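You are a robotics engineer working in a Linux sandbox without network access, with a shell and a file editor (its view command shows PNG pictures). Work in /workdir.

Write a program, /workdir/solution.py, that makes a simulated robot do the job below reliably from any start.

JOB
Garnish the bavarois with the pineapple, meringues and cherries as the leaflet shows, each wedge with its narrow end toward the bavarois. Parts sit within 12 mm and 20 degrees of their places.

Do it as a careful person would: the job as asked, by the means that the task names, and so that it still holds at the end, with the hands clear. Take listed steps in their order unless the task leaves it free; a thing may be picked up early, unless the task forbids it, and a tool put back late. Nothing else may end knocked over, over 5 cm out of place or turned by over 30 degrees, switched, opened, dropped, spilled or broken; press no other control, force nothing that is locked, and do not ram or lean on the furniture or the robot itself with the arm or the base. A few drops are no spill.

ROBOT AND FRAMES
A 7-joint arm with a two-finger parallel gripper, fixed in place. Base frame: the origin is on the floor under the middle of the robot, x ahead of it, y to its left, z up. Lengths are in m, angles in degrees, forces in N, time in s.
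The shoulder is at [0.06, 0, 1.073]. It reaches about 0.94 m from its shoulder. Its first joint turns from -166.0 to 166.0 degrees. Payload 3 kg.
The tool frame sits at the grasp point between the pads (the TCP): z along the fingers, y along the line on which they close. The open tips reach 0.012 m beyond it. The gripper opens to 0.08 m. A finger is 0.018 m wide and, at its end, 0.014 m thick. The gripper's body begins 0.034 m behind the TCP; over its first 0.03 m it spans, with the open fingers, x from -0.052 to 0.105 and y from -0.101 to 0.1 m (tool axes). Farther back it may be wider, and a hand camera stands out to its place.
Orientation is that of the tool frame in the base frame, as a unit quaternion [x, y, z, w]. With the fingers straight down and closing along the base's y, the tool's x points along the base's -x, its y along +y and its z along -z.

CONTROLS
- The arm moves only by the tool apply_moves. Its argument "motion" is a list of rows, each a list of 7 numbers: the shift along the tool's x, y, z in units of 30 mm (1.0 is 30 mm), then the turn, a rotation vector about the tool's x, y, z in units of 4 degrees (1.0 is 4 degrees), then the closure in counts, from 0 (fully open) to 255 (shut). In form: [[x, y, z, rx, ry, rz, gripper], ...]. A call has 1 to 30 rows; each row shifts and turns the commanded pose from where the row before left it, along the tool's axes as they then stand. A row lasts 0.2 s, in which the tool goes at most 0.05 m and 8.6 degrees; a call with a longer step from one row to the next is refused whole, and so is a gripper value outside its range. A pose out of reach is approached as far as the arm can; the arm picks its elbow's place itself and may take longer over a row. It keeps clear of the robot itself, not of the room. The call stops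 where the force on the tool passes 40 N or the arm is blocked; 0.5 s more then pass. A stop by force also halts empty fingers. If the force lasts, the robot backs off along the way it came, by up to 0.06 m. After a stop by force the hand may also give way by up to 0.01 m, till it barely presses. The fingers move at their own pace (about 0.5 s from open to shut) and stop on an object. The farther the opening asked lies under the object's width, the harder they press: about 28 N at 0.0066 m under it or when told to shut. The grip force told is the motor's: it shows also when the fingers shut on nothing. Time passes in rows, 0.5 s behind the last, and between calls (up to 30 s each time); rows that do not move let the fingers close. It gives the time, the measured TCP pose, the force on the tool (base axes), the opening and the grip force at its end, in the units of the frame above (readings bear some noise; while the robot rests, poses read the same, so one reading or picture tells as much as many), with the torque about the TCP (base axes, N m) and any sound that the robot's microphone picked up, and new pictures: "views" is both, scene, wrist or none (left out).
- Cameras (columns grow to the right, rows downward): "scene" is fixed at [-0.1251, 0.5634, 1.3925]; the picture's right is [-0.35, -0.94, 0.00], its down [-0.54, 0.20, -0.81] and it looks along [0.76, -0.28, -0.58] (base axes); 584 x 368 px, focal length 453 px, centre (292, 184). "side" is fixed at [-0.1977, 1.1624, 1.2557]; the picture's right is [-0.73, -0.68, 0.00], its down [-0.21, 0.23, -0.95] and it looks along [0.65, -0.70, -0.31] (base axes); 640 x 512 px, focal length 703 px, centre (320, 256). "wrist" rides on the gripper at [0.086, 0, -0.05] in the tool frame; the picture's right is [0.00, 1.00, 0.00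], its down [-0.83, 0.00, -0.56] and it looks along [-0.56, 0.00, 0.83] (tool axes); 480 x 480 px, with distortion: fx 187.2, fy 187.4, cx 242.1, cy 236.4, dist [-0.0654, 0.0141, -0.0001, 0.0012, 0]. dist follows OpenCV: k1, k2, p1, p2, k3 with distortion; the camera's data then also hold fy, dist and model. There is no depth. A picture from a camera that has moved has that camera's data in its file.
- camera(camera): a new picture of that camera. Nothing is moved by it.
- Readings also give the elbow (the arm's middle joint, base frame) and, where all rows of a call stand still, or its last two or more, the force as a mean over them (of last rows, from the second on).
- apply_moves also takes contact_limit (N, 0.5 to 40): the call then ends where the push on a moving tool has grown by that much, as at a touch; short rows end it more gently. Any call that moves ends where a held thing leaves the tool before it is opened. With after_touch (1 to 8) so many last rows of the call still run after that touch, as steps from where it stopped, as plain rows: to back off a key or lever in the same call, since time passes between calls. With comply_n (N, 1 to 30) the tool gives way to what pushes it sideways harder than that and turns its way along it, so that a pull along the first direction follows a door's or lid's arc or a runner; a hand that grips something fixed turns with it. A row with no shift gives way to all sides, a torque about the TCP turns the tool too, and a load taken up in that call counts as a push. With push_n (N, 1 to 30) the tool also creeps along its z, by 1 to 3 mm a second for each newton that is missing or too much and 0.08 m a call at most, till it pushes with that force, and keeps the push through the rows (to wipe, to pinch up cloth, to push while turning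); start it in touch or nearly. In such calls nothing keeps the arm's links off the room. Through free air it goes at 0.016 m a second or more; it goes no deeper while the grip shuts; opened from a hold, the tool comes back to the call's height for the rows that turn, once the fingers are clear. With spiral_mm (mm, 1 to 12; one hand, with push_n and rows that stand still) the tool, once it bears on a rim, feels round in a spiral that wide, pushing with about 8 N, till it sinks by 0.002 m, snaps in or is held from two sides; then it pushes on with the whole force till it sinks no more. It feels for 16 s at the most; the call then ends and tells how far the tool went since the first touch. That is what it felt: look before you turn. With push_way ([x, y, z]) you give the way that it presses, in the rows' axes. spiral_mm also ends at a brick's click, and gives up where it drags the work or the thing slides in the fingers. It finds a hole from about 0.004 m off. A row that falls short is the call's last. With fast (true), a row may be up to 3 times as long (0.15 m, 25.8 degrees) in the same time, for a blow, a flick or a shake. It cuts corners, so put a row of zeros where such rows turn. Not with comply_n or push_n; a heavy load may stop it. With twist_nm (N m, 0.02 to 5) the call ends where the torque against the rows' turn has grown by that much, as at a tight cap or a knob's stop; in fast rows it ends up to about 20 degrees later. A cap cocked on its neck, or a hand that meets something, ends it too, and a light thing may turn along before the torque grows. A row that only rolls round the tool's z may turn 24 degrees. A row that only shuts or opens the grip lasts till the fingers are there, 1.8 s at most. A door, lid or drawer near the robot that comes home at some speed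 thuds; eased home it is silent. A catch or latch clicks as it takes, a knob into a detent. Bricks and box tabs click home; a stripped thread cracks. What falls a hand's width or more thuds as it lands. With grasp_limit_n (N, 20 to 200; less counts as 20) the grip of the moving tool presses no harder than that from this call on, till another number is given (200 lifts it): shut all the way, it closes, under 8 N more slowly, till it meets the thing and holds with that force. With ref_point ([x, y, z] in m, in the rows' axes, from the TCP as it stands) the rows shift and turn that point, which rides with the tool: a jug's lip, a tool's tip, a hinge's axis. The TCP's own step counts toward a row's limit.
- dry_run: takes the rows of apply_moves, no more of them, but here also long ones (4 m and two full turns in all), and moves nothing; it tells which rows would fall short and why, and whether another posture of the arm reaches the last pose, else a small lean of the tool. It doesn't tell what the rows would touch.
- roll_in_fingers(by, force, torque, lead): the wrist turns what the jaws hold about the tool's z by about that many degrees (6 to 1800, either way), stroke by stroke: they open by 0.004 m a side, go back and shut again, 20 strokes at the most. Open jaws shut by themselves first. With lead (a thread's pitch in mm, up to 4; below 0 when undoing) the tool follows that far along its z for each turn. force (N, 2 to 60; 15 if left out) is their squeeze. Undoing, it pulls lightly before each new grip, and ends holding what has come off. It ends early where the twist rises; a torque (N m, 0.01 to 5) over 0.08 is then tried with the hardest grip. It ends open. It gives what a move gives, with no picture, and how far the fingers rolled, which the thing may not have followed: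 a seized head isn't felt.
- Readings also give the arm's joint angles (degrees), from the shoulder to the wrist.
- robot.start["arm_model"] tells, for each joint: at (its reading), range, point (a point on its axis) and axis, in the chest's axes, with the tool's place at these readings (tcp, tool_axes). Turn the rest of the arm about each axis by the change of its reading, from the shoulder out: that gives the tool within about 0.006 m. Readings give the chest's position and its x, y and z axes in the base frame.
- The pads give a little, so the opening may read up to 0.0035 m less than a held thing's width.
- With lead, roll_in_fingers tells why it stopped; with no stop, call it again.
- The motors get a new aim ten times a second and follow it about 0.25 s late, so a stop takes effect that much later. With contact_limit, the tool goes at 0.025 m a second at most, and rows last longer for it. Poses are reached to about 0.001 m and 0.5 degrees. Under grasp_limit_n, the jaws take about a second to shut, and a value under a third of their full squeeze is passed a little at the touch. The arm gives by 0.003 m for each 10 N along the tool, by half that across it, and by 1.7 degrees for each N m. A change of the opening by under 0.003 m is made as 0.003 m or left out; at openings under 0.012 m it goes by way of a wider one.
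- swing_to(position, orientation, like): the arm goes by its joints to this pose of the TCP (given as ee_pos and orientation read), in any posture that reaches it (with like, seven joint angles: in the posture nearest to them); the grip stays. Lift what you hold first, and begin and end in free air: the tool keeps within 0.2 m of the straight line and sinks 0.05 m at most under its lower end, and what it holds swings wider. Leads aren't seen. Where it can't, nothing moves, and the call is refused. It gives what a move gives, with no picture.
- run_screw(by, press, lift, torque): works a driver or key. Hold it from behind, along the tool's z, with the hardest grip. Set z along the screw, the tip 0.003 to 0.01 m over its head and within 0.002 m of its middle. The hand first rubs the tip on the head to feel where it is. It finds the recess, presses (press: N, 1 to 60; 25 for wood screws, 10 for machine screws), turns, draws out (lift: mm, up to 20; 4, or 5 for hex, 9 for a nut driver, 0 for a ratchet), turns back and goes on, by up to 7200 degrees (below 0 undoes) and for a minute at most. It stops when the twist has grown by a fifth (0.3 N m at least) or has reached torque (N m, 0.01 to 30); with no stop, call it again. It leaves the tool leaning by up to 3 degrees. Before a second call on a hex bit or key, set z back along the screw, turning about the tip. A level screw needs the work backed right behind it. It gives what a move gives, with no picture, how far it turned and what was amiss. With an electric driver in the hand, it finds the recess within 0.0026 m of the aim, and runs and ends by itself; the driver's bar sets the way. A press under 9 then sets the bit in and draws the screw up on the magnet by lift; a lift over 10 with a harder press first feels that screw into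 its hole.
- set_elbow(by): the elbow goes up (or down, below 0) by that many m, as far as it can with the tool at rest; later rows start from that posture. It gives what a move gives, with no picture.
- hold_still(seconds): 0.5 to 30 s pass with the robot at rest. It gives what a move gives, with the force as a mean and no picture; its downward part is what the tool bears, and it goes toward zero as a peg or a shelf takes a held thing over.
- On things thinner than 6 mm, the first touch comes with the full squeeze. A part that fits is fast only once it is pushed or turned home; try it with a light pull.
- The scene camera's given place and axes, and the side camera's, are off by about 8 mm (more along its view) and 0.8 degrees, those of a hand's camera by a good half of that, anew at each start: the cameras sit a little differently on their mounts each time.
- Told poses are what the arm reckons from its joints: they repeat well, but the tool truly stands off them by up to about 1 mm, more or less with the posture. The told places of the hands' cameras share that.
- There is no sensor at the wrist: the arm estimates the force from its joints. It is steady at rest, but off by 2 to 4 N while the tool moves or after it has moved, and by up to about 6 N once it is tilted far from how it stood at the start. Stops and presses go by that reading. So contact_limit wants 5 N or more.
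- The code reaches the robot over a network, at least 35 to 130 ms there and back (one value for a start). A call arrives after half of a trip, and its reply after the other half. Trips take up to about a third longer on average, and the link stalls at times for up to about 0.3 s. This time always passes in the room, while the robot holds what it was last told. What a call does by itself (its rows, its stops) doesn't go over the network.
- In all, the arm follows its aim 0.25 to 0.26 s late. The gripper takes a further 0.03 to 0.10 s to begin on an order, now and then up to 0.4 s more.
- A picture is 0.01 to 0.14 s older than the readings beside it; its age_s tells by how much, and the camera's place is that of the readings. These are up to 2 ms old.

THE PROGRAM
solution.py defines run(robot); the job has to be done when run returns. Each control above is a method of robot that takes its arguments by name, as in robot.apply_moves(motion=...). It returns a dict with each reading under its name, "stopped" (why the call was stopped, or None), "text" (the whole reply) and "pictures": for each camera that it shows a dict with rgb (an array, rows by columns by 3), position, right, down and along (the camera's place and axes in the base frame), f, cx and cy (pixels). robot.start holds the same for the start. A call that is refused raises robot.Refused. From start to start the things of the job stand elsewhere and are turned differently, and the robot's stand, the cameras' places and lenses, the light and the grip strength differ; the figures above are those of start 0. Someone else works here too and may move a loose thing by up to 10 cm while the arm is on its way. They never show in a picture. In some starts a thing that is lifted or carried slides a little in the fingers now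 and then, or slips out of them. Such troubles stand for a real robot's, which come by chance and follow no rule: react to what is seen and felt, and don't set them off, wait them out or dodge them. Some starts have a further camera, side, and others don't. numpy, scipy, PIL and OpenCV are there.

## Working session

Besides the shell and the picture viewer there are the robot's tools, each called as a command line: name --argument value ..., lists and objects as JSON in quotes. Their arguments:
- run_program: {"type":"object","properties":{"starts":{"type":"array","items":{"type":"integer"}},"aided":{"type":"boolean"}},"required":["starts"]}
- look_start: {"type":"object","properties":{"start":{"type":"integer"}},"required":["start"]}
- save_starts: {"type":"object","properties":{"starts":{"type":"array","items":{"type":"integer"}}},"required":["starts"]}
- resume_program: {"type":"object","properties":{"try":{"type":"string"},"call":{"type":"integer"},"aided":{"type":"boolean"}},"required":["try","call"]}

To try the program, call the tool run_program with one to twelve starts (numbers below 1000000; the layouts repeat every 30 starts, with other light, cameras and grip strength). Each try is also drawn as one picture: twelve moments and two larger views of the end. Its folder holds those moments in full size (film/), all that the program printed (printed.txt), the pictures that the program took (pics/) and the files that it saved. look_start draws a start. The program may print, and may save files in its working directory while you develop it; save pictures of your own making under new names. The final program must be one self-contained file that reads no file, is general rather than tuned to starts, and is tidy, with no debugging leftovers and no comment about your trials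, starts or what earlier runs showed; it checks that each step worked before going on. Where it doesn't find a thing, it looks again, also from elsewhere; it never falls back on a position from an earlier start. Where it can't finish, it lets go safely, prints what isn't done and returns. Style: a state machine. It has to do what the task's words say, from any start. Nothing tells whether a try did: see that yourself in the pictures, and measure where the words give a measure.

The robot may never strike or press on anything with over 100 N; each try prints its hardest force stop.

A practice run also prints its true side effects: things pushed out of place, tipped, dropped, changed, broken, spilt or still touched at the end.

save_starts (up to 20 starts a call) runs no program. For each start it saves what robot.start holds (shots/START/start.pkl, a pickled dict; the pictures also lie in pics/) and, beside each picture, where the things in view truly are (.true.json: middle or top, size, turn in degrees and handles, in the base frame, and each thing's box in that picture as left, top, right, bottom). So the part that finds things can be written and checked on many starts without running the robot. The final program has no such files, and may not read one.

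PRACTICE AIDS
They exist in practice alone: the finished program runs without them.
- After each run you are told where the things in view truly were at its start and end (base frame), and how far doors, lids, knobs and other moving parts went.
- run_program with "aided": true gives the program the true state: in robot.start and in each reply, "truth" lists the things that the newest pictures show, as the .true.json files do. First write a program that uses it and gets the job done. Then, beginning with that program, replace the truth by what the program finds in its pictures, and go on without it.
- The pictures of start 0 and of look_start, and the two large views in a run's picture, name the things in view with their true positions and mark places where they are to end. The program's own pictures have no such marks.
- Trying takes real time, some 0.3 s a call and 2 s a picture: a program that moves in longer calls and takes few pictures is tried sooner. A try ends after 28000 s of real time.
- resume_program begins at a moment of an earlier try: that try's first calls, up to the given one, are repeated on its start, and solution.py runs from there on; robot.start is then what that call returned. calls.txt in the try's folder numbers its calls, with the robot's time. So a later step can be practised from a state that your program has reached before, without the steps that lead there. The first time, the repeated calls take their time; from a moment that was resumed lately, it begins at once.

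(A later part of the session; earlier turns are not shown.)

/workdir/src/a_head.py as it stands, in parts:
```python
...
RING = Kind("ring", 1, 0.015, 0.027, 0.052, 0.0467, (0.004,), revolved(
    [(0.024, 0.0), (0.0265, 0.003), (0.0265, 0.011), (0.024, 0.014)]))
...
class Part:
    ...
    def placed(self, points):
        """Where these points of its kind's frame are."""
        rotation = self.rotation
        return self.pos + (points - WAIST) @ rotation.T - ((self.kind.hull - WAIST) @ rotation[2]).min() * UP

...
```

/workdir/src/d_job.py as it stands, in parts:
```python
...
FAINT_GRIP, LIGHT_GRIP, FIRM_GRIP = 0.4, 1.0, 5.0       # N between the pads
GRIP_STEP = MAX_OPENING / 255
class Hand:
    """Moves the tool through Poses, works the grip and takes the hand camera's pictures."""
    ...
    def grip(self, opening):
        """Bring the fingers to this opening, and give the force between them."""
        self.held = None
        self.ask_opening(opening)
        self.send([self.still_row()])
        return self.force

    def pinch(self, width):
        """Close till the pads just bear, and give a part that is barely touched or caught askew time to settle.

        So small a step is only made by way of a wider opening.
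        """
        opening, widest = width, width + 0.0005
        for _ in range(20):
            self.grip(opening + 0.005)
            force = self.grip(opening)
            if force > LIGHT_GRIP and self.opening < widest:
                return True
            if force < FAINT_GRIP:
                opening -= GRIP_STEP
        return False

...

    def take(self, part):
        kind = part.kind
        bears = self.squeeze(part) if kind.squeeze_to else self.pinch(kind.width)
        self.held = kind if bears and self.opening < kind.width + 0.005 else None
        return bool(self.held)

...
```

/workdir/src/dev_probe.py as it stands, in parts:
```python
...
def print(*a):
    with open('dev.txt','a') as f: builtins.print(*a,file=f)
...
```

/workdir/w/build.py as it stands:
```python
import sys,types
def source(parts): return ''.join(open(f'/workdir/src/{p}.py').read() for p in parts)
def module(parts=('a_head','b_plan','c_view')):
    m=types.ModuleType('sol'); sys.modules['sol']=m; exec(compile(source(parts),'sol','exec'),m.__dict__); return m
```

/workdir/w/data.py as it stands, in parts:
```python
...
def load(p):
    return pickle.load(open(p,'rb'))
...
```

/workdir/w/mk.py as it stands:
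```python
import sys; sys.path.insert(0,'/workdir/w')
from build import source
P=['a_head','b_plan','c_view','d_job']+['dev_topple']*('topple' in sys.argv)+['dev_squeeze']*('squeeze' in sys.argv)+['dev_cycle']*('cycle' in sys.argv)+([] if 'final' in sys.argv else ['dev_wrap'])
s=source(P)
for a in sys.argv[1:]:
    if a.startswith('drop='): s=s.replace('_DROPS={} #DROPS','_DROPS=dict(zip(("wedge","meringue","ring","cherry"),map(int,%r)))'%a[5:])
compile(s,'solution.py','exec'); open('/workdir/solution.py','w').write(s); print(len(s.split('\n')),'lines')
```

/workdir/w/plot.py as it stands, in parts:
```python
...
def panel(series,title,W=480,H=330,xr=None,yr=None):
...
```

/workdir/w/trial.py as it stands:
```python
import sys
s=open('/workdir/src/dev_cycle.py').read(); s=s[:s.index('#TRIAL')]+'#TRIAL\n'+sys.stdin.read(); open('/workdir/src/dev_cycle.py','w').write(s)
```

View /tmp/m.png

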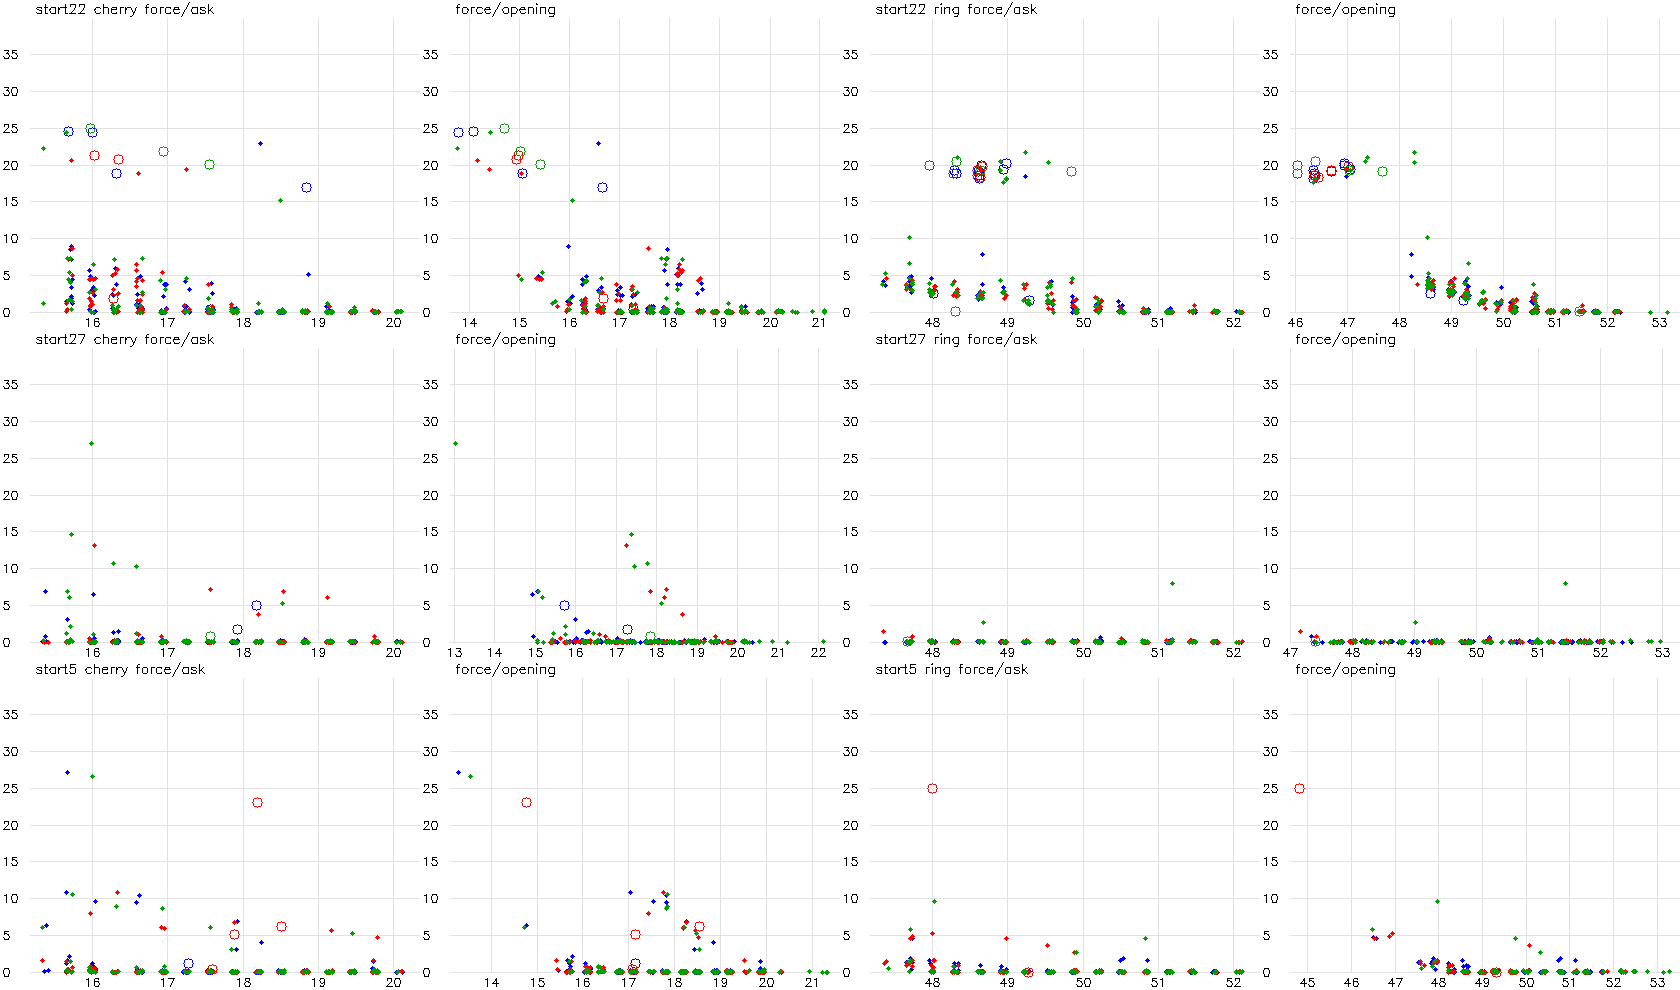

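```bash
cd /workdir && python3 - <<'E'
import numpy as np,collections
R=[l.split() for l in open('runs/050_start22/raw.txt') if l.startswith('ring')]
G=collections.defaultdict(list)
for k,r in enumerate(R):
    o0,ask,t,o,f,s=map(float,r[3:]); G[ask].append('%s%d:%.0f>%.1f/%.0f%s%s'%(r[2][0],k,o0,o,f,'S'*int(s),'*'*(t>4)))
for a in sorted(G):
    if a<50.3: print(a,' '.join(G[a]))
E
```

```text
47.37 m52:53>49.0/5 l71:53>48.6/5 p132:53>49.0/4 l180:53>48.6/4 p202:53>48.6/4
47.69 l5:57>49.3/7 l8:52>48.6/10 p13:54>49.3/4 l35:64>49.3/4 p46:54>49.3/4 p86:63>48.6/4 p143:57>49.0/3 m153:64>49.0/3 p156:57>49.0/3 l184:56>48.6/4 m195:54>48.6/4 m199:53>48.3/4 p201:53>48.6/5 m204:64>48.6/3 l210:56>48.6/4 p246:53>48.3/5 p248:53>48.6/3 p253:63>48.6/3 l261:63>48.6/3 p262:53>49.0/3 l267:54>48.6/4 l289:63>48.6/4 p291:63>48.6/4 l292:64>49.0/3
48.0 l54:53>49.3/4 p63:51>49.0/5 m105:64>48.6/4 m159:54>49.0/3 l170:53>49.0/3 m174:53>46.1/20S m185:58>49.0/3 l186:64>49.0/2 p191:53>48.6/2S l192:53>49.0/3 l212:64>49.0/2 l220:57>49.0/3 m287:54>49.0/4 l298:64>49.0/3
48.31 m10:54>49.0/4 m17:53>49.3/3 l51:57>49.0/4 p55:57>49.3/3 l80:54>46.4/20S l83:53>47.4/21 l124:53>49.3/2 p131:54>46.4/19S m150:57>49.3/3 l189:53>49.0/3 m215:57>49.3/2 m217:64>49.3/2 m228:65>46.1/19S l234:57>51.5/0S l236:52>49.0/3 p270:65>46.4/19S m299:53>49.0/2
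48.63 p32:64>49.3/4 m48:58>49.3/3 l53:54>47.0/19S p60:52>47.0/20S m66:64>49.3/2 m70:65>47.0/20S l74:53>49.6/3 p79:65>46.7/19S p97:52>46.4/18S l106:54>49.3/2 p107:53>49.3/2 p115:53>49.3/3 l119:64>49.3/2 m125:53>49.0/2 m133:65>46.7/19S p141:58>48.3/8 p146:54>46.4/19S l149:53>49.3/3 m178:58>49.3/2 p179:57>49.3/2 l183:65>49.3/2 m222:53>49.3/2 l250:58>49.0/3 l260:52>49.3/2 m273:54>47.0/19 m288:65>46.4/19S p290:54>49.3/2 m294:58>46.4/18S
48.94 p1:52>49.9/3 p6:53>47.0/20S p16:65>47.0/19S l24:65>49.6/3 l42:52>49.6/3 m84:53>49.3/2 l118:54>46.4/18 m123:51>49.3/2 l169:54>47.4/20 m214:54>46.4/18 l216:65>47.0/19 l232:51>49.3/2 l237:53>46.4/18 l259:54>48.6/4
49.25 l14:53>50.6/4 l19:55>48.3/22 p28:66>47.0/18 p92:65>49.6/2 p104:52>49.3/2S l127:54>49.6/2 m139:59>48.6/3 p152:55>49.6/1 l187:54>49.6/1 m211:53>48.6/4 m219:54>49.6/2 m226:58>49.6/1 l255:53>49.6/2 l272:54>49.9/1 m295:58>49.6/1
49.57 m25:55>50.6/2 l26:54>50.6/2 l30:66>48.3/20 l50:55>50.2/2 p57:54>49.9/1 l78:59>49.0/4 m94:59>49.9/0 m113:53>49.6/0 l135:59>50.6/0 l164:58>48.6/3 p181:66>49.9/1 l182:58>48.6/4 l188:55>49.9/1 l200:65>49.9/1 p203:55>49.9/1 l208:54>49.6/2 m239:58>49.9/2 p244:59>48.6/4 m245:55>50.2/1 l275:54>49.9/1 m281:59>48.6/4
49.88 m2:53>50.6/2 l4:59>47.7/19S p20:53>50.6/2 l47:55>49.3/5 m68:59>49.9/1 m69:53>49.0/4 m76:55>50.2/2 p95:55>50.2/1 p101:60>50.6/0 p110:54>50.2/1* p112:55>50.2/0* l120:55>50.2/0* p140:66>50.2/1 m162:55>50.2/0* p173:55>50.2/0* m198:59>49.9/1 l221:66>50.2/0 p229:55>50.2/1* m256:54>50.2/2 l268:59>50.6/0 l297:55>49.9/0
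50.2 l9:53>50.6/1 m12:54>50.6/2 p18:66>50.6/1* p21:54>50.6/0 p40:59>50.6/1 m61:59>50.2/2 l65:54>50.6/1 m72:66>50.6/1 l73:60>50.6/2 l89:59>50.9/0 l114:60>50.2/0 p134:56>50.6/0 p136:67>50.6/0 m147:66>50.2/0 m165:60>50.2/0 p172:55>50.2/0 m175:55>50.2/0 m207:59>50.2/2 m209:56>50.2/1 p224:59>50.2/1 m233:53>50.2/0 l238:66>50.2/0 m251:53>50.2/1 p254:66>49.9/1 l265:54>50.2/1
```

```bash
cd /workdir && cat > /tmp/e.py <<'E'
import sys,glob,numpy as np,cv2
sys.path.insert(0,'/workdir/w'); from plot import *
rows=[]
for d in sorted(glob.glob('/workdir/runs/050*')):
    R=[l.split() for l in open(d+'/raw.txt')]; row=[]
    for k in ('cherry','ring'):
        A=[(np.array([[float(x) for x in r[3:]] for r in R if r[0]==k and r[2]==m and float(r[7])<0.35]),c) for m,c in (('pure',(255,0,0)),('move',(0,0,255)),('limit',(0,160,0)))]
        row+=[panel([(a[:,0]-a[:,1],a[:,3]-a[:,1],c,a[:,5]) for a,c in A],d[18:]+' %s residual/travel'%k,W=840,yr=(-2,3),xr=(0,18))]
    rows.append(np.hstack(row))
cv2.imwrite('/tmp/m.png',np.vstack(rows))
E
python3 /tmp/e.py
```

```text
(no output)
```

View /tmp/m.png

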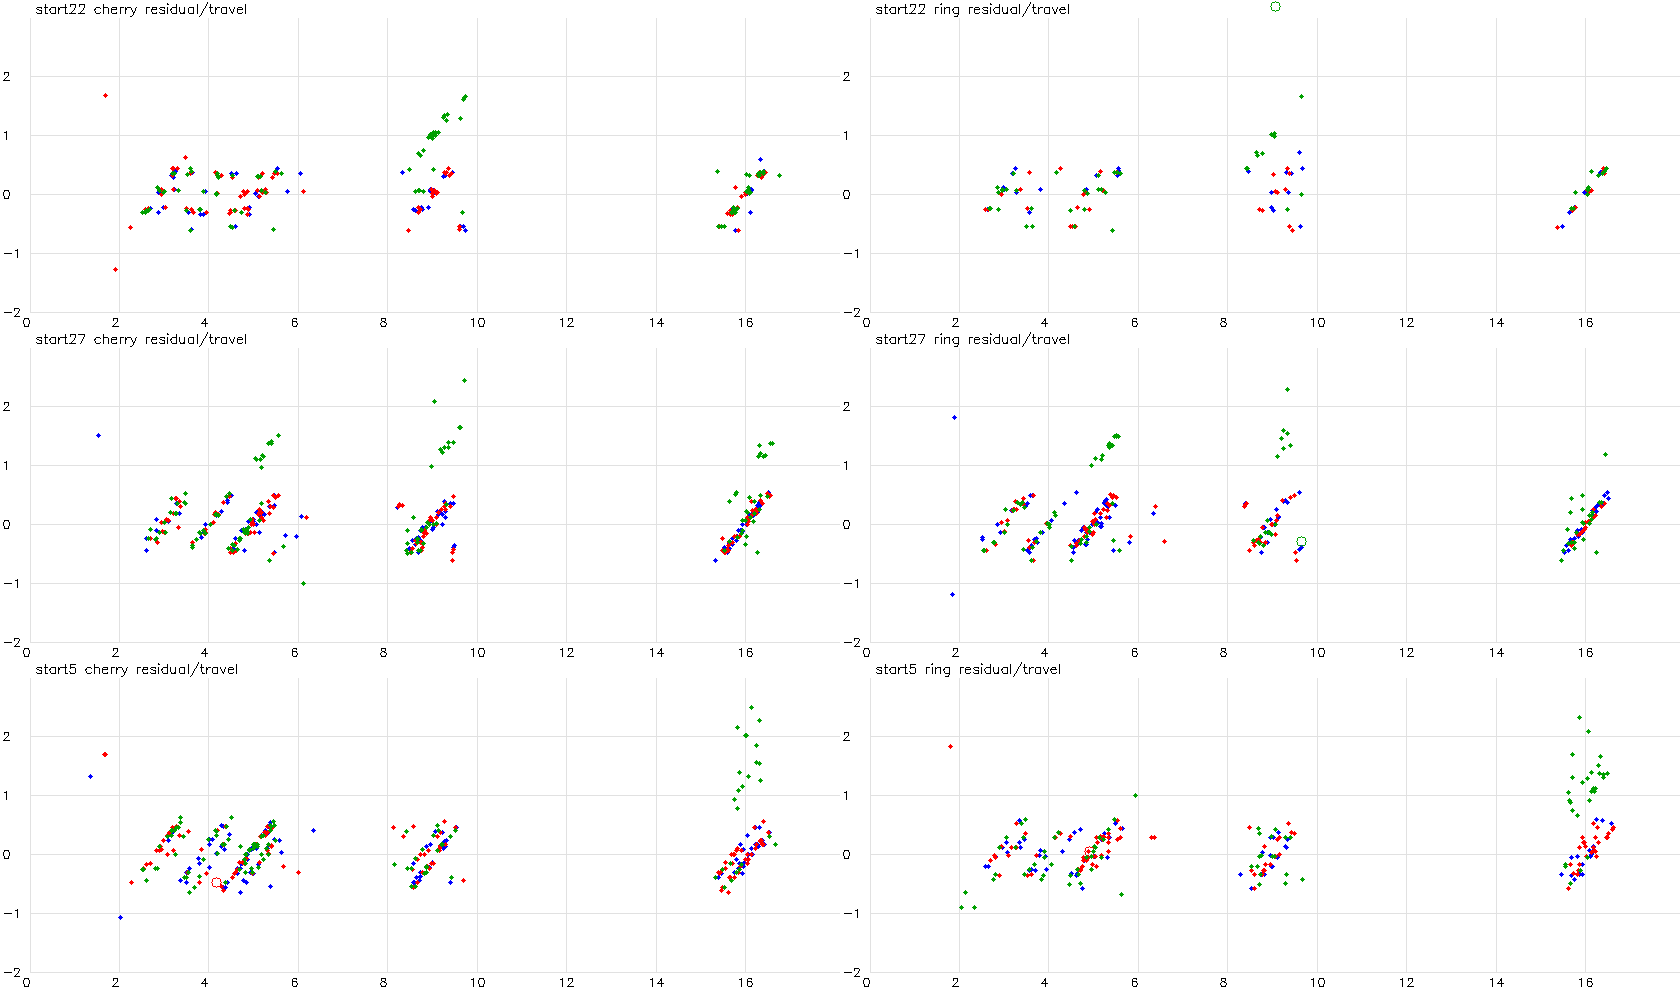

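```bash
cd /workdir && cat > /tmp/e.py <<'E'
import sys,glob,numpy as np,cv2
sys.path.insert(0,'/workdir/w'); from plot import *
R=[l.split() for l in open('runs/050_start22/raw.txt') if l.startswith('ring')]
a=np.array([[float(x) for x in r[3:]]+[k,r[2]=='limit'] for k,r in enumerate(R)]); a=a[(a[:,6]>25)]
tg=a[:,0]-np.round(a[:,0]-a[:,1]); bad=a[:,4]>12; odd=~bad&((a[:,5]>0)|(a[:,2]>4)); ok=~bad&~odd
S=lambda x,y:[(x[m],y[m],c,a[m,7]) for m,c in((ok,(255,0,0)),(bad,(0,0,255)),(odd,(0,170,0)))]
j=np.random.uniform(-.08,.08,len(a))
im=np.vstack([np.hstack([panel(S(a[:,1],tg+j),'target vs ask',W=800,H=450),panel(S(tg,a[:,0]-tg+j*3),'travel vs target',W=800,H=450)]),
 np.hstack([panel(S(tg,a[:,2]),'time vs target',W=800,H=450,yr=(0.5,2.5)),panel(S(tg,a[:,3]+j),'opening vs target',W=800,H=450)])])
cv2.imwrite('/tmp/m.png',im)
E
python3 /tmp/e.py
```

```text
(no output)
```

View /tmp/m.png

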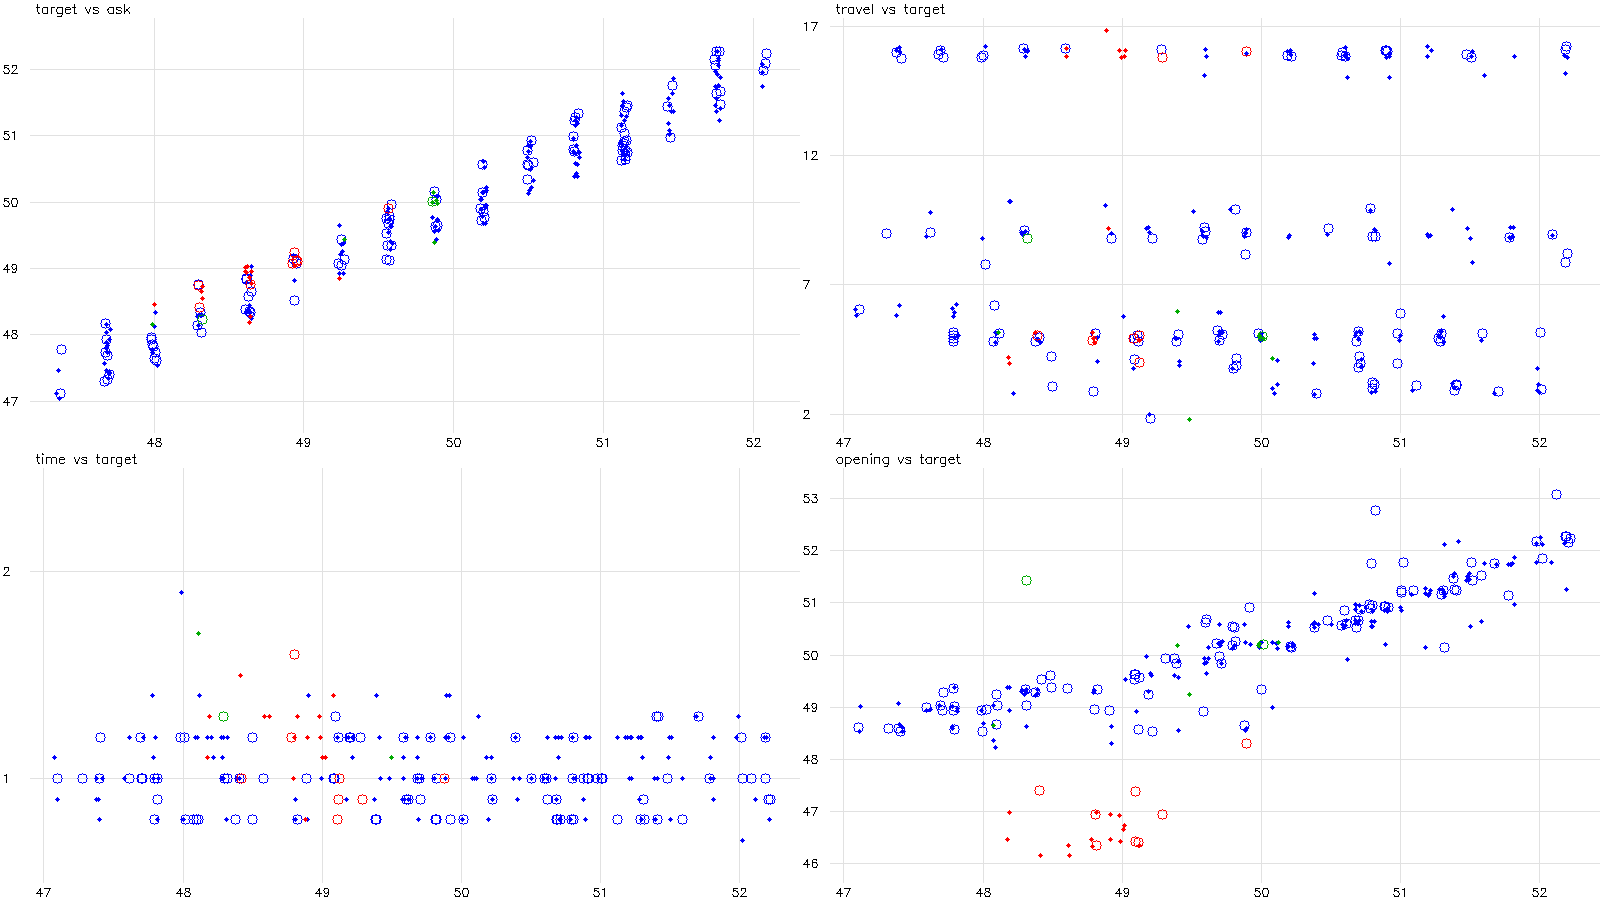

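```bash
cd /workdir && python3 - <<'E'
import glob,pickle,collections,numpy as np
G=0.08/255*1000
for d in sorted(glob.glob('runs/049*')):
    L=[r for t,r in pickle.load(open(d+'/log.pkl','rb'))]; raw=[l.split() for l in open(d+'/raw.txt')]; j=0; S=collections.OrderedDict()
    for i in range(1,len(L)):
        if j<len(raw) and abs(1000*L[i]['opening']-float(raw[j][4]))<0.01 and abs(L[i]['grasp_force']-float(raw[j][5]))<0.01 and abs(L[i]['clock']-L[i-1]['clock']-float(raw[j][3]))<0.011:
            nm=raw[j][0]; ask=round({'light':26.8}.get(nm,0) or float(nm[4:]),1); ask=round(ask/G)*G; o0=1000*L[i-1]['opening']
            S.setdefault(nm,collections.defaultdict(list))[round(o0-round(o0-ask)-ask,2)].append((1000*L[i]['opening']-ask,L[i]['grasp_force'],bool(L[i]['stopped']) or L[i]['grasp_force']>13)); j+=1
    for nm,v in S.items():
        print(d[14:],nm,' '.join('%+.2f:n%d r%.1f f%.1f%s'%(k,len(x),*np.median(np.array(x)[:,:2],0),' BAD'*int(np.array(x)[:,2].sum())) for k,x in sorted(v.items())))
for s in (22,27,5):
    R=[l.split() for l in open('runs/050_start%d/raw.txt'%s) if l.startswith('ring')]
    print(s,sorted(collections.Counter(r[3][:-1] for r in R if 52<float(r[3])<56).items()))
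E
```

```text
22 pure24.5 -0.27:n72 r1.7 f5.1 +0.13:n7 r1.7 f6.7 +0.43:n1 r1.7 f5.7
22 move25.4 -0.21:n80 r0.8 f2.5
22 light -0.37:n2 r0.8 f2.8 -0.07:n78 r0.8 f2.5
22 pure25.4 -0.21:n7 r1.2 f3.4 +0.19:n51 r1.2 f3.7 BAD +0.49:n18 r1.2 f5.6
27 pure25.4 -0.21:n9 r0.8 f4.6 BAD +0.49:n1 r0.8 f4.8
27 pure24.5 -0.27:n7 r1.1 f6.0 -0.07:n2 r0.9 f9.6 +0.13:n8 r0.9 f9.2 BAD +0.33:n1 r0.8 f9.3 +0.43:n1 r1.1 f10.2
27 move25.4 -0.31:n1 r1.2 f5.9 -0.21:n2 r0.6 f4.6 BAD +0.19:n1 r0.8 f9.7
29 move25.4 -0.41:n1 r1.0 f5.5 -0.01:n1 r1.2 f4.8 +0.09:n1 r-0.2 f1.0 BAD
29 light -0.37:n1 r0.1 f2.4 +0.13:n1 r0.1 f0.9 +0.23:n2 r0.4 f0.2 +0.43:n76 r0.4 f0.1
29 pure25.4 -0.31:n2 r1.3 f5.7 -0.01:n1 r-1.6 f4.9 BAD +0.39:n1 r0.8 f7.1
3026 pure25.4 -0.31:n1 r0.2 f1.4 +0.19:n2 r0.9 f1.9 +0.39:n76 r0.4 f0.0 +0.49:n1 r1.2 f3.5
3026 pure24.5 -0.27:n7 r1.7 f4.6 -0.07:n31 r1.9 f4.6 +0.13:n41 r2.1 f4.6 +0.33:n1 r2.1 f4.7
3026 move25.4 -0.21:n20 r1.6 f3.9 +0.49:n60 r1.5 f4.4
3026 light -0.47:n1 r0.7 f2.5 -0.37:n79 r0.7 f2.3
5 pure24.5 -0.47:n3 r1.4 f9.6 -0.17:n1 r1.0 f9.6 +0.13:n10 r1.0 f8.6 BAD
5 move25.4 +0.19:n1 r-5.5 f17.0 BAD
5 light -0.47:n1 r-0.8 f7.0 +0.13:n1 r0.2 f1.1
5 pure25.4 -0.41:n1 r1.5 f6.6 -0.11:n47 r1.2 f8.8 +0.19:n32 r1.2 f8.6
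51605 pure25.4 -0.21:n80 r0.5 f4.4
51605 pure24.5 -0.27:n12 r1.0 f9.7 -0.07:n1 r1.0 f10.1 +0.03:n21 r1.0 f9.6 +0.33:n4 r0.7 f9.6 BAD
51605 move25.4 +0.09:n1 r-5.4 f18.1 BAD
51605 light +0.13:n1 r-5.6 f18.7 BAD
22 [('52.2', 2), ('52.5', 1), ('52.8', 10), ('53.1', 17), ('53.4', 14), ('53.8', 23), ('54.1', 13), ('54.4', 10), ('54.7', 16), ('55.0', 13), ('55.4', 4), ('55.7', 9)]
27 [('52.2', 1), ('52.6', 1), ('52.8', 6), ('53.0', 13), ('53.1', 6), ('53.3', 5), ('53.4', 6), ('53.8', 16), ('53.9', 1), ('54.1', 8), ('54.2', 11), ('54.4', 5), ('54.6', 4), ('54.7', 5), ('54.9', 1), ('55.0', 10), ('55.2', 6), ('55.4', 5), ('55.5', 2), ('55.7', 2)]
5 [('52.2', 2), ('52.5', 9), ('52.8', 12), ('53.2', 23), ('53.6', 23), ('53.9', 9), ('54.2', 14), ('54.6', 10), ('54.9', 10), ('55.3', 12), ('55.6', 8)]
```

```bash
cd /workdir && python3 w/trial.py <<'E'
KINDS=[RING]
def TRIAL(h,R,pick,n,f,rng):
    K=h.K; bad=0; w=0.0505; W=[w]*3
    for k in range(450):
        w=np.median(W[-9:]); ask=w-rng.uniform(0.0,0.0019); h.grip(ask+rng.uniform(0.0045,0.0075)); o0=h.opening
        c0=h.reading['clock']; h.grip(ask); ask=(255-h.closure)*GRIP_STEP
        r=h.reading; bad+=r['grasp_force']>12
        if r['grasp_force']<8: W.append(r['opening']+(r['grasp_force']-1.5)*0.00025)
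        with open('raw.txt','a') as o: o.write('%s %d %s %.2f %.2f %.2f %.2f %.2f %d\n'%(K.name,n,'pure',1000*o0,1000*ask,r['clock']-c0,1000*r['opening'],r['grasp_force'],bool(r['stopped'])))
    return '%s %d'%(K.name,bad)
E
python3 w/mk.py cycle
```

```text
1553 lines
```

run_program --starts '[22,3026]' --aided true

```text
start 22: the program ran to its end; ended at 955 s after 928 calls; force stops 0; side effects: none; picture: runs/051_start22/film.png
truly, at the start (base frame, m): pineapple ring middle [0.011, 0.645, 0.751], turned 5.0 degrees; pineapple wedge middle [0.069, 0.499, 0.752], turned 25.0 degrees; meringue middle [0.608, 0.64, 0.757], turned 0.0 degrees; cocktail cherry middle [0.608, 0.521, 0.753], turned 0.0 degrees; pineapple wedge middle [-0.02, 0.491, 0.752], turned 105.0 degrees; meringue middle [0.518, 0.641, 0.757], turned 0.0 degrees; cocktail cherry middle [0.518, 0.522, 0.753], turned 0.0 degrees; pineapple wedge middle [0.063, 0.571, 0.752], turned -150.0 degrees; meringue middle [0.608, 0.578, 0.757], turned 0.0 degrees; cocktail cherry middle [0.607, 0.468, 0.753], turned 0.0 degrees; pineapple wedge middle [-0.027, 0.563, 0.752], turned -55.0 degrees; meringue middle [0.518, 0.579, 0.757], turned 0.0 degrees; cocktail cherry middle [0.517, 0.469, 0.753], turned 0.0 degrees; bavarois middle [0.315, 0.568, 0.779], turned 0.0 degrees; baking tray middle [0.563, 0.556, 0.746], turned 0.0 degrees
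truly, at the end (base frame, m): pineapple ring middle [0.022, 0.657, 0.751], turned 5.0 degrees; pineapple wedge middle [0.069, 0.499, 0.752], turned 25.0 degrees; meringue middle [0.608, 0.64, 0.757], turned 0.0 degrees; cocktail cherry middle [0.608, 0.521, 0.753], turned 0.0 degrees; pineapple wedge middle [-0.021, 0.491, 0.752], turned 105.0 degrees; meringue middle [0.518, 0.641, 0.757], turned 0.0 degrees; cocktail cherry middle [0.518, 0.522, 0.753], turned 0.0 degrees; pineapple wedge middle [0.063, 0.571, 0.752], turned -150.0 degrees; meringue middle [0.608, 0.578, 0.757], turned 0.0 degrees; cocktail cherry middle [0.607, 0.468, 0.753], turned 0.0 degrees; pineapple wedge middle [-0.027, 0.563, 0.752], turned -55.0 degrees; meringue middle [0.518, 0.579, 0.757], turned 0.0 degrees; cocktail cherry middle [0.517, 0.469, 0.753], turned 0.0 degrees; bavarois middle [0.315, 0.568, 0.779], turned 0.0 degrees; baking tray middle [0.563, 0.556, 0.746], turned 0.0 degrees; leaflet middle [0.159, 0.837, 0.873], turned -5.0 degrees
truly, parts that move: white pizza box right back ear turns from 90 (shut) to 0 (open) degrees: 0 at the start, 0 to 0 on the way, 0 at the end
M-1 lean 0 ring 71

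start 3026: the program ran to its end; ended at 964 s after 931 calls; force stops 0; side effects: none; picture: runs/051_start3026/film.png
truly, at the start (base frame, m): pineapple ring middle [0.002, 0.584, 0.751], turned -17.0 degrees; pineapple wedge middle [0.002, 0.428, 0.752], turned 3.0 degrees; meringue middle [0.654, 0.603, 0.757], turned 10.0 degrees; cocktail cherry middle [0.674, 0.486, 0.753], turned 10.0 degrees; pineapple wedge middle [-0.085, 0.454, 0.752], turned 83.0 degrees; meringue middle [0.565, 0.588, 0.757], turned 10.0 degrees; cocktail cherry middle [0.585, 0.471, 0.753], turned 10.0 degrees; pineapple wedge middle [0.023, 0.497, 0.752], turned -172.0 degrees; meringue middle [0.664, 0.542, 0.757], turned 10.0 degrees; cocktail cherry middle [0.683, 0.434, 0.753], turned 10.0 degrees; pineapple wedge middle [-0.064, 0.523, 0.752], turned -77.0 degrees; meringue middle [0.576, 0.527, 0.757], turned 10.0 degrees; cocktail cherry middle [0.594, 0.419, 0.753], turned 10.0 degrees
truly, at the end (base frame, m): pineapple ring middle [0.003, 0.585, 0.751], turned -10.0 degrees; pineapple wedge middle [0.002, 0.428, 0.752], turned 3.0 degrees; meringue middle [0.654, 0.603, 0.757], turned 10.0 degrees; cocktail cherry middle [0.674, 0.486, 0.753], turned 10.0 degrees; pineapple wedge middle [-0.084, 0.454, 0.752], turned 83.0 degrees; meringue middle [0.565, 0.588, 0.757], turned 10.0 degrees; cocktail cherry middle [0.585, 0.471, 0.753], turned 10.0 degrees; pineapple wedge middle [0.023, 0.497, 0.752], turned -172.0 degrees; meringue middle [0.664, 0.542, 0.757], turned 10.0 degrees; cocktail cherry middle [0.683, 0.434, 0.753], turned 10.0 degrees; pineapple wedge middle [-0.063, 0.523, 0.752], turned -77.0 degrees; meringue middle [0.576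, 0.527, 0.757], turned 10.0 degrees; cocktail cherry middle [0.594, 0.419, 0.753], turned 10.0 degrees; bavarois middle [0.315, 0.518, 0.779], turned 0.0 degrees; baking tray middle [0.624, 0.512, 0.746], turned 10.0 degrees; baking tray middle [-0.019, 0.513, 0.746], turned -17.0 degrees
M-1 lean 0 ring 62
```

```bash
cd /workdir; cat > /tmp/e.py <<'E'
import sys,glob,numpy as np,cv2
sys.path.insert(0,'/workdir/w'); from plot import *
rows=[]
for d in sorted(glob.glob('/workdir/runs/051*')):
    R=[l.split() for l in open(d+'/raw.txt')]
    a=np.array([[float(x) for x in r[3:]]+[k,0] for k,r in enumerate(R)])
    tg=a[:,0]-np.round(a[:,0]-a[:,1]); bad=a[:,4]>12; odd=~bad&((a[:,5]>0)|(a[:,2]>4)); ok=~bad&~odd
    S=lambda x,y:[(x[m],y[m],c,a[m,7]) for m,c in((ok,(255,0,0)),(bad,(0,0,255)),(odd,(0,170,0)))]
    j=np.random.uniform(-.08,.08,len(a))
    rows.append(np.hstack([panel(S(tg,10*(tg-a[:,1])+j*3),d[18:]+' 10*(t-a) vs target',W=560,H=450),panel(S(a[:,6]/50,tg+j),'target vs k/50',W=560,H=450),panel(S(tg,a[:,3]+j),'opening vs target',W=560,H=450)]))
cv2.imwrite('/tmp/m.png',np.vstack(rows))
E
python3 /tmp/e.py
```

```text
(no output)
```

View /tmp/m.png

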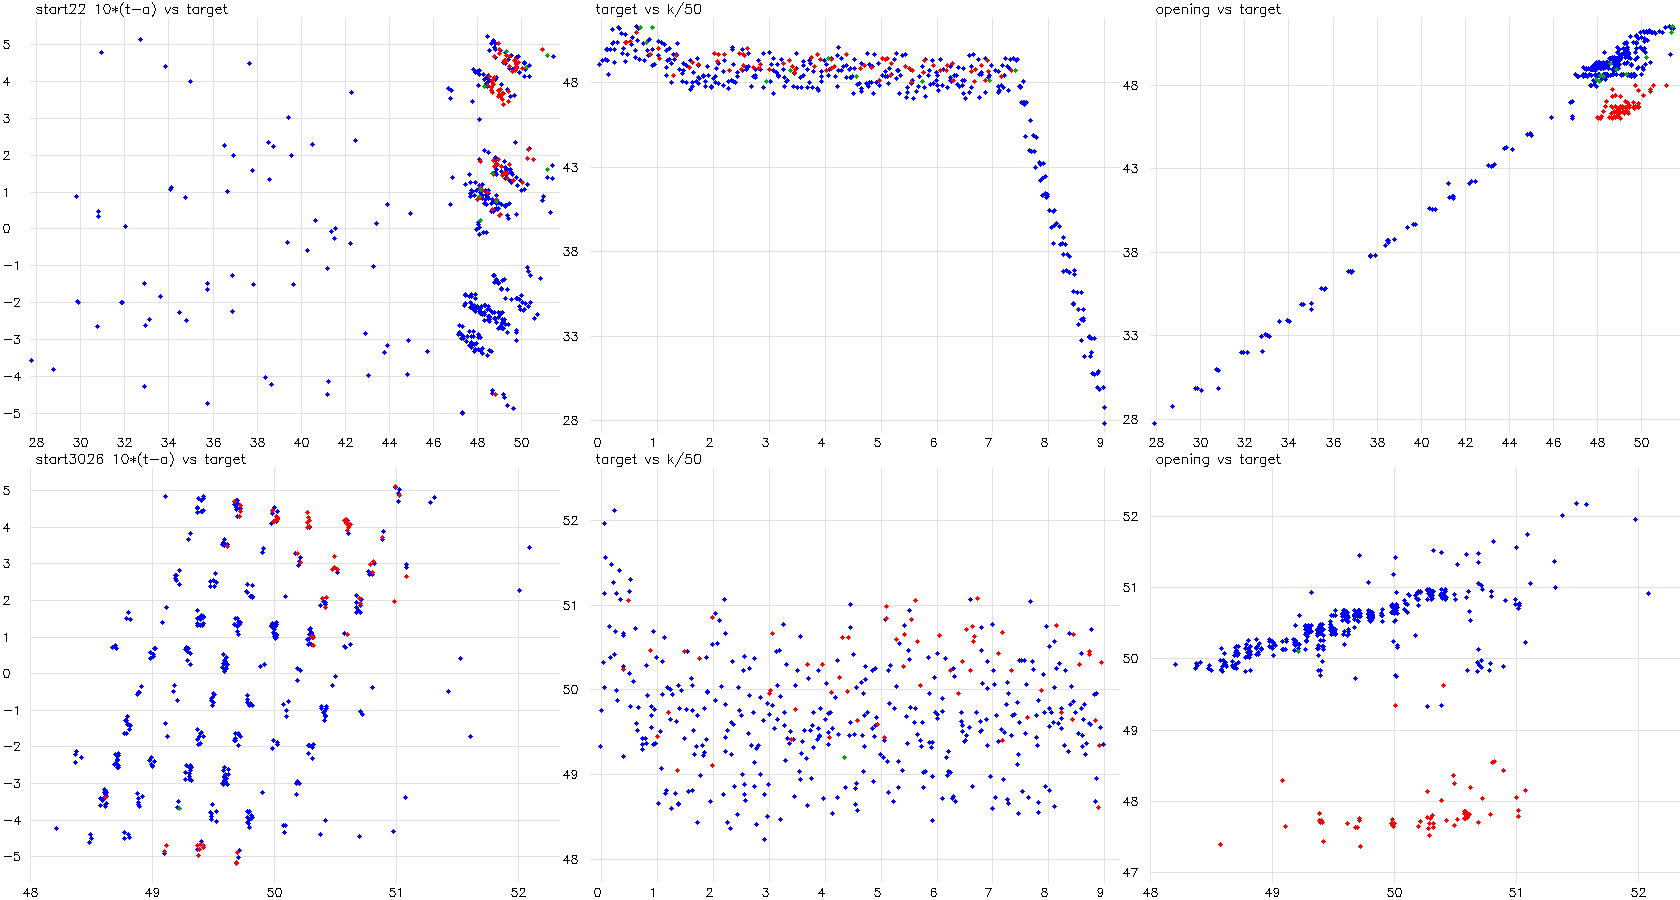

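```bash
cd /workdir && python3 - <<'E'
import glob,numpy as np,pickle
for d in sorted(glob.glob('/workdir/runs/051*')):
    R=[l.split() for l in open(d+'/raw.txt')]
    a=np.array([[float(x) for x in r[3:]] for r in R]); a=a[a[:,1]>46]
    e=a[:,0]-np.round(a[:,0]-a[:,1])-a[:,1]; bad=a[:,4]>12
    print(d[-9:],' '.join('%+.2f:%d/%d'%(lo,bad[(e>=lo)&(e<lo+.05)].sum(),((e>=lo)&(e<lo+.05)).sum()) for lo in np.arange(-.5,.5,.05)))
    for k in np.where((e>-0.43)&(e<0.02)&(bad|(a[:,5]>0)|(a[:,2]>1.45)))[0]: print('  ',k,a[k-1].tolist(),a[k].tolist(),round(e[k],2))
    # ask-overshoot outliers among good ones
    t=a[:,1]+e; m=~bad&(a[:,3]<t-0.25); print('  past target',m.sum(),np.round(e[m],2).tolist()[:40])
E
```

```text
1_start22 -0.50:1/9 -0.45:0/0 -0.40:0/0 -0.35:0/18 -0.30:0/29 -0.25:0/70 -0.20:0/10 -0.15:0/14 -0.10:0/0 -0.05:0/2 -0.00:0/14 +0.05:5/34 +0.10:9/46 +0.15:12/28 +0.20:1/4 +0.25:0/0 +0.30:0/2 +0.35:20/40 +0.40:1/15 +0.45:22/45
   148 [53.1, 48.31, 0.8, 49.3, 3.2, 0.0] [55.0, 48.0, 1.5, 48.3, 2.1, 1.0] 0.0
  past target 30 [0.48, 0.42, 0.42, 0.42, 0.42, 0.43, 0.43, 0.13, 0.23, 0.45, 0.06, 0.47, 0.46, 0.43, 0.16, 0.45, 0.35, 0.45, 0.15, 0.35, 0.45, 0.36, 0.46, 0.06, 0.15, 0.15, 0.15, 0.37, 0.37, 0.37]
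start3026 -0.50:11/22 -0.45:0/21 -0.40:0/18 -0.35:1/20 -0.30:0/25 -0.25:0/33 -0.20:0/17 -0.15:0/26 -0.10:0/15 -0.05:0/10 -0.00:0/26 +0.05:4/30 +0.10:0/40 +0.15:6/23 +0.20:0/10 +0.25:8/27 +0.30:2/9 +0.35:11/23 +0.40:13/22 +0.45:6/33
   215 [55.8, 48.63, 0.9, 50.1, 3.1, 0.0] [56.2, 49.57, 1.3, 50.1, 2.8, 1.0] -0.37
   447 [57.4, 49.88, 1.6, 47.5, 16.8, 1.0] [54.6, 48.94, 1.6, 47.4, 18.0, 1.0] -0.34
  past target 19 [0.28, 0.34, 0.48, 0.19, 0.19, 0.09, 0.39, 0.49, 0.19, 0.19, 0.1, 0.49, 0.29, 0.49, 0.29, 0.2, 0.49, 0.19, 0.19]
```

```bash
cd /workdir && cp -r src src_bak_045 && python3 - <<'E'
import sys; sys.path.insert(0,'/workdir/w'); from ed import *
s=open(D).read()
a=s.index('    def pinch(self, width):'); b=s.index('    def take(self, part):')
s=s[:a]+'''    def close_to(self, opening):
        """Close to about this opening, and give the force between the fingers.

        They travel whole millimetres. Where the opening asked lies beyond the end of that travel, they may go on
        with their full squeeze, so it is put just short of there.
        """
        return self.grip(self.opening - round(self.opening - opening, 3) + 0.0002)

    def pinch(self, width):
        """Close till the pads just bear, a millimetre at a time; so small a step goes by way of a wider opening."""
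        opening = width - 0.0006
        for _ in range(8):
            self.grip(opening + 0.005)
            if self.close_to(opening) < LIGHT_GRIP:
                opening -= 0.001
            elif self.opening < width + 0.0005:         # else the part is caught askew, and settles when let go
                return True
        return False

    def squeeze(self, part):
        """Close on a soft part; one that lies askew between the pads is wider, and is squeezed no more for that."""
        kind = part.kind
        excess = np.ptp(part.placed(kind.hull) @ self.aim_axes[:, 1]) - kind.width
        if excess > 0.002 and self.close_to(kind.squeeze_to + excess) > FIRM_GRIP:
            return True
        return self.close_to(kind.squeeze_to) > LIGHT_GRIP

'''+s[b:]
open(D,'w').write(s)
E
python3 w/trial.py <<'E'
def TRIAL(h,R,pick,n,f,rng):
    K=h.K; rec=[]; res=[]; odd=[]
    def close_to(o):
        o0=h.opening; c0=h.reading['clock']; F=Hand.close_to(h,o); r=h.reading; ask=(255-h.closure)*GRIP_STEP
        with open('raw.txt','a') as q: q.write('%s %d %s %.2f %.2f %.2f %.2f %.2f %d\n'%(K.name,n,'pure',1000*o0,1000*ask,r['clock']-c0,1000*r['opening'],F,bool(r['stopped'])))
        rec.append(F)
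        if r['stopped'] or F>11 or r['opening']<ask-0.001: odd.append('k%d %.1f>%.2f %.1fs %s'%(len(res),1000*o0,1000*ask,r['clock']-c0,f(r)))
        return F
    h.close_to=close_to
    for k in range(25):
        ok=h.pinch(K.width); res.append((1000*h.opening,h.force,ok))
        if odd or not ok: break
    a=np.array(res); q=lambda c:'%.1f..%.1f..%.1f'%tuple(np.percentile(a[:,c],[0,50,100]))
    return 'N%d closings %d o %s f %s %s'%(len(a),len(rec),q(0),q(1),odd)
E
python3 w/mk.py cycle
```

```text
1561 lines
```

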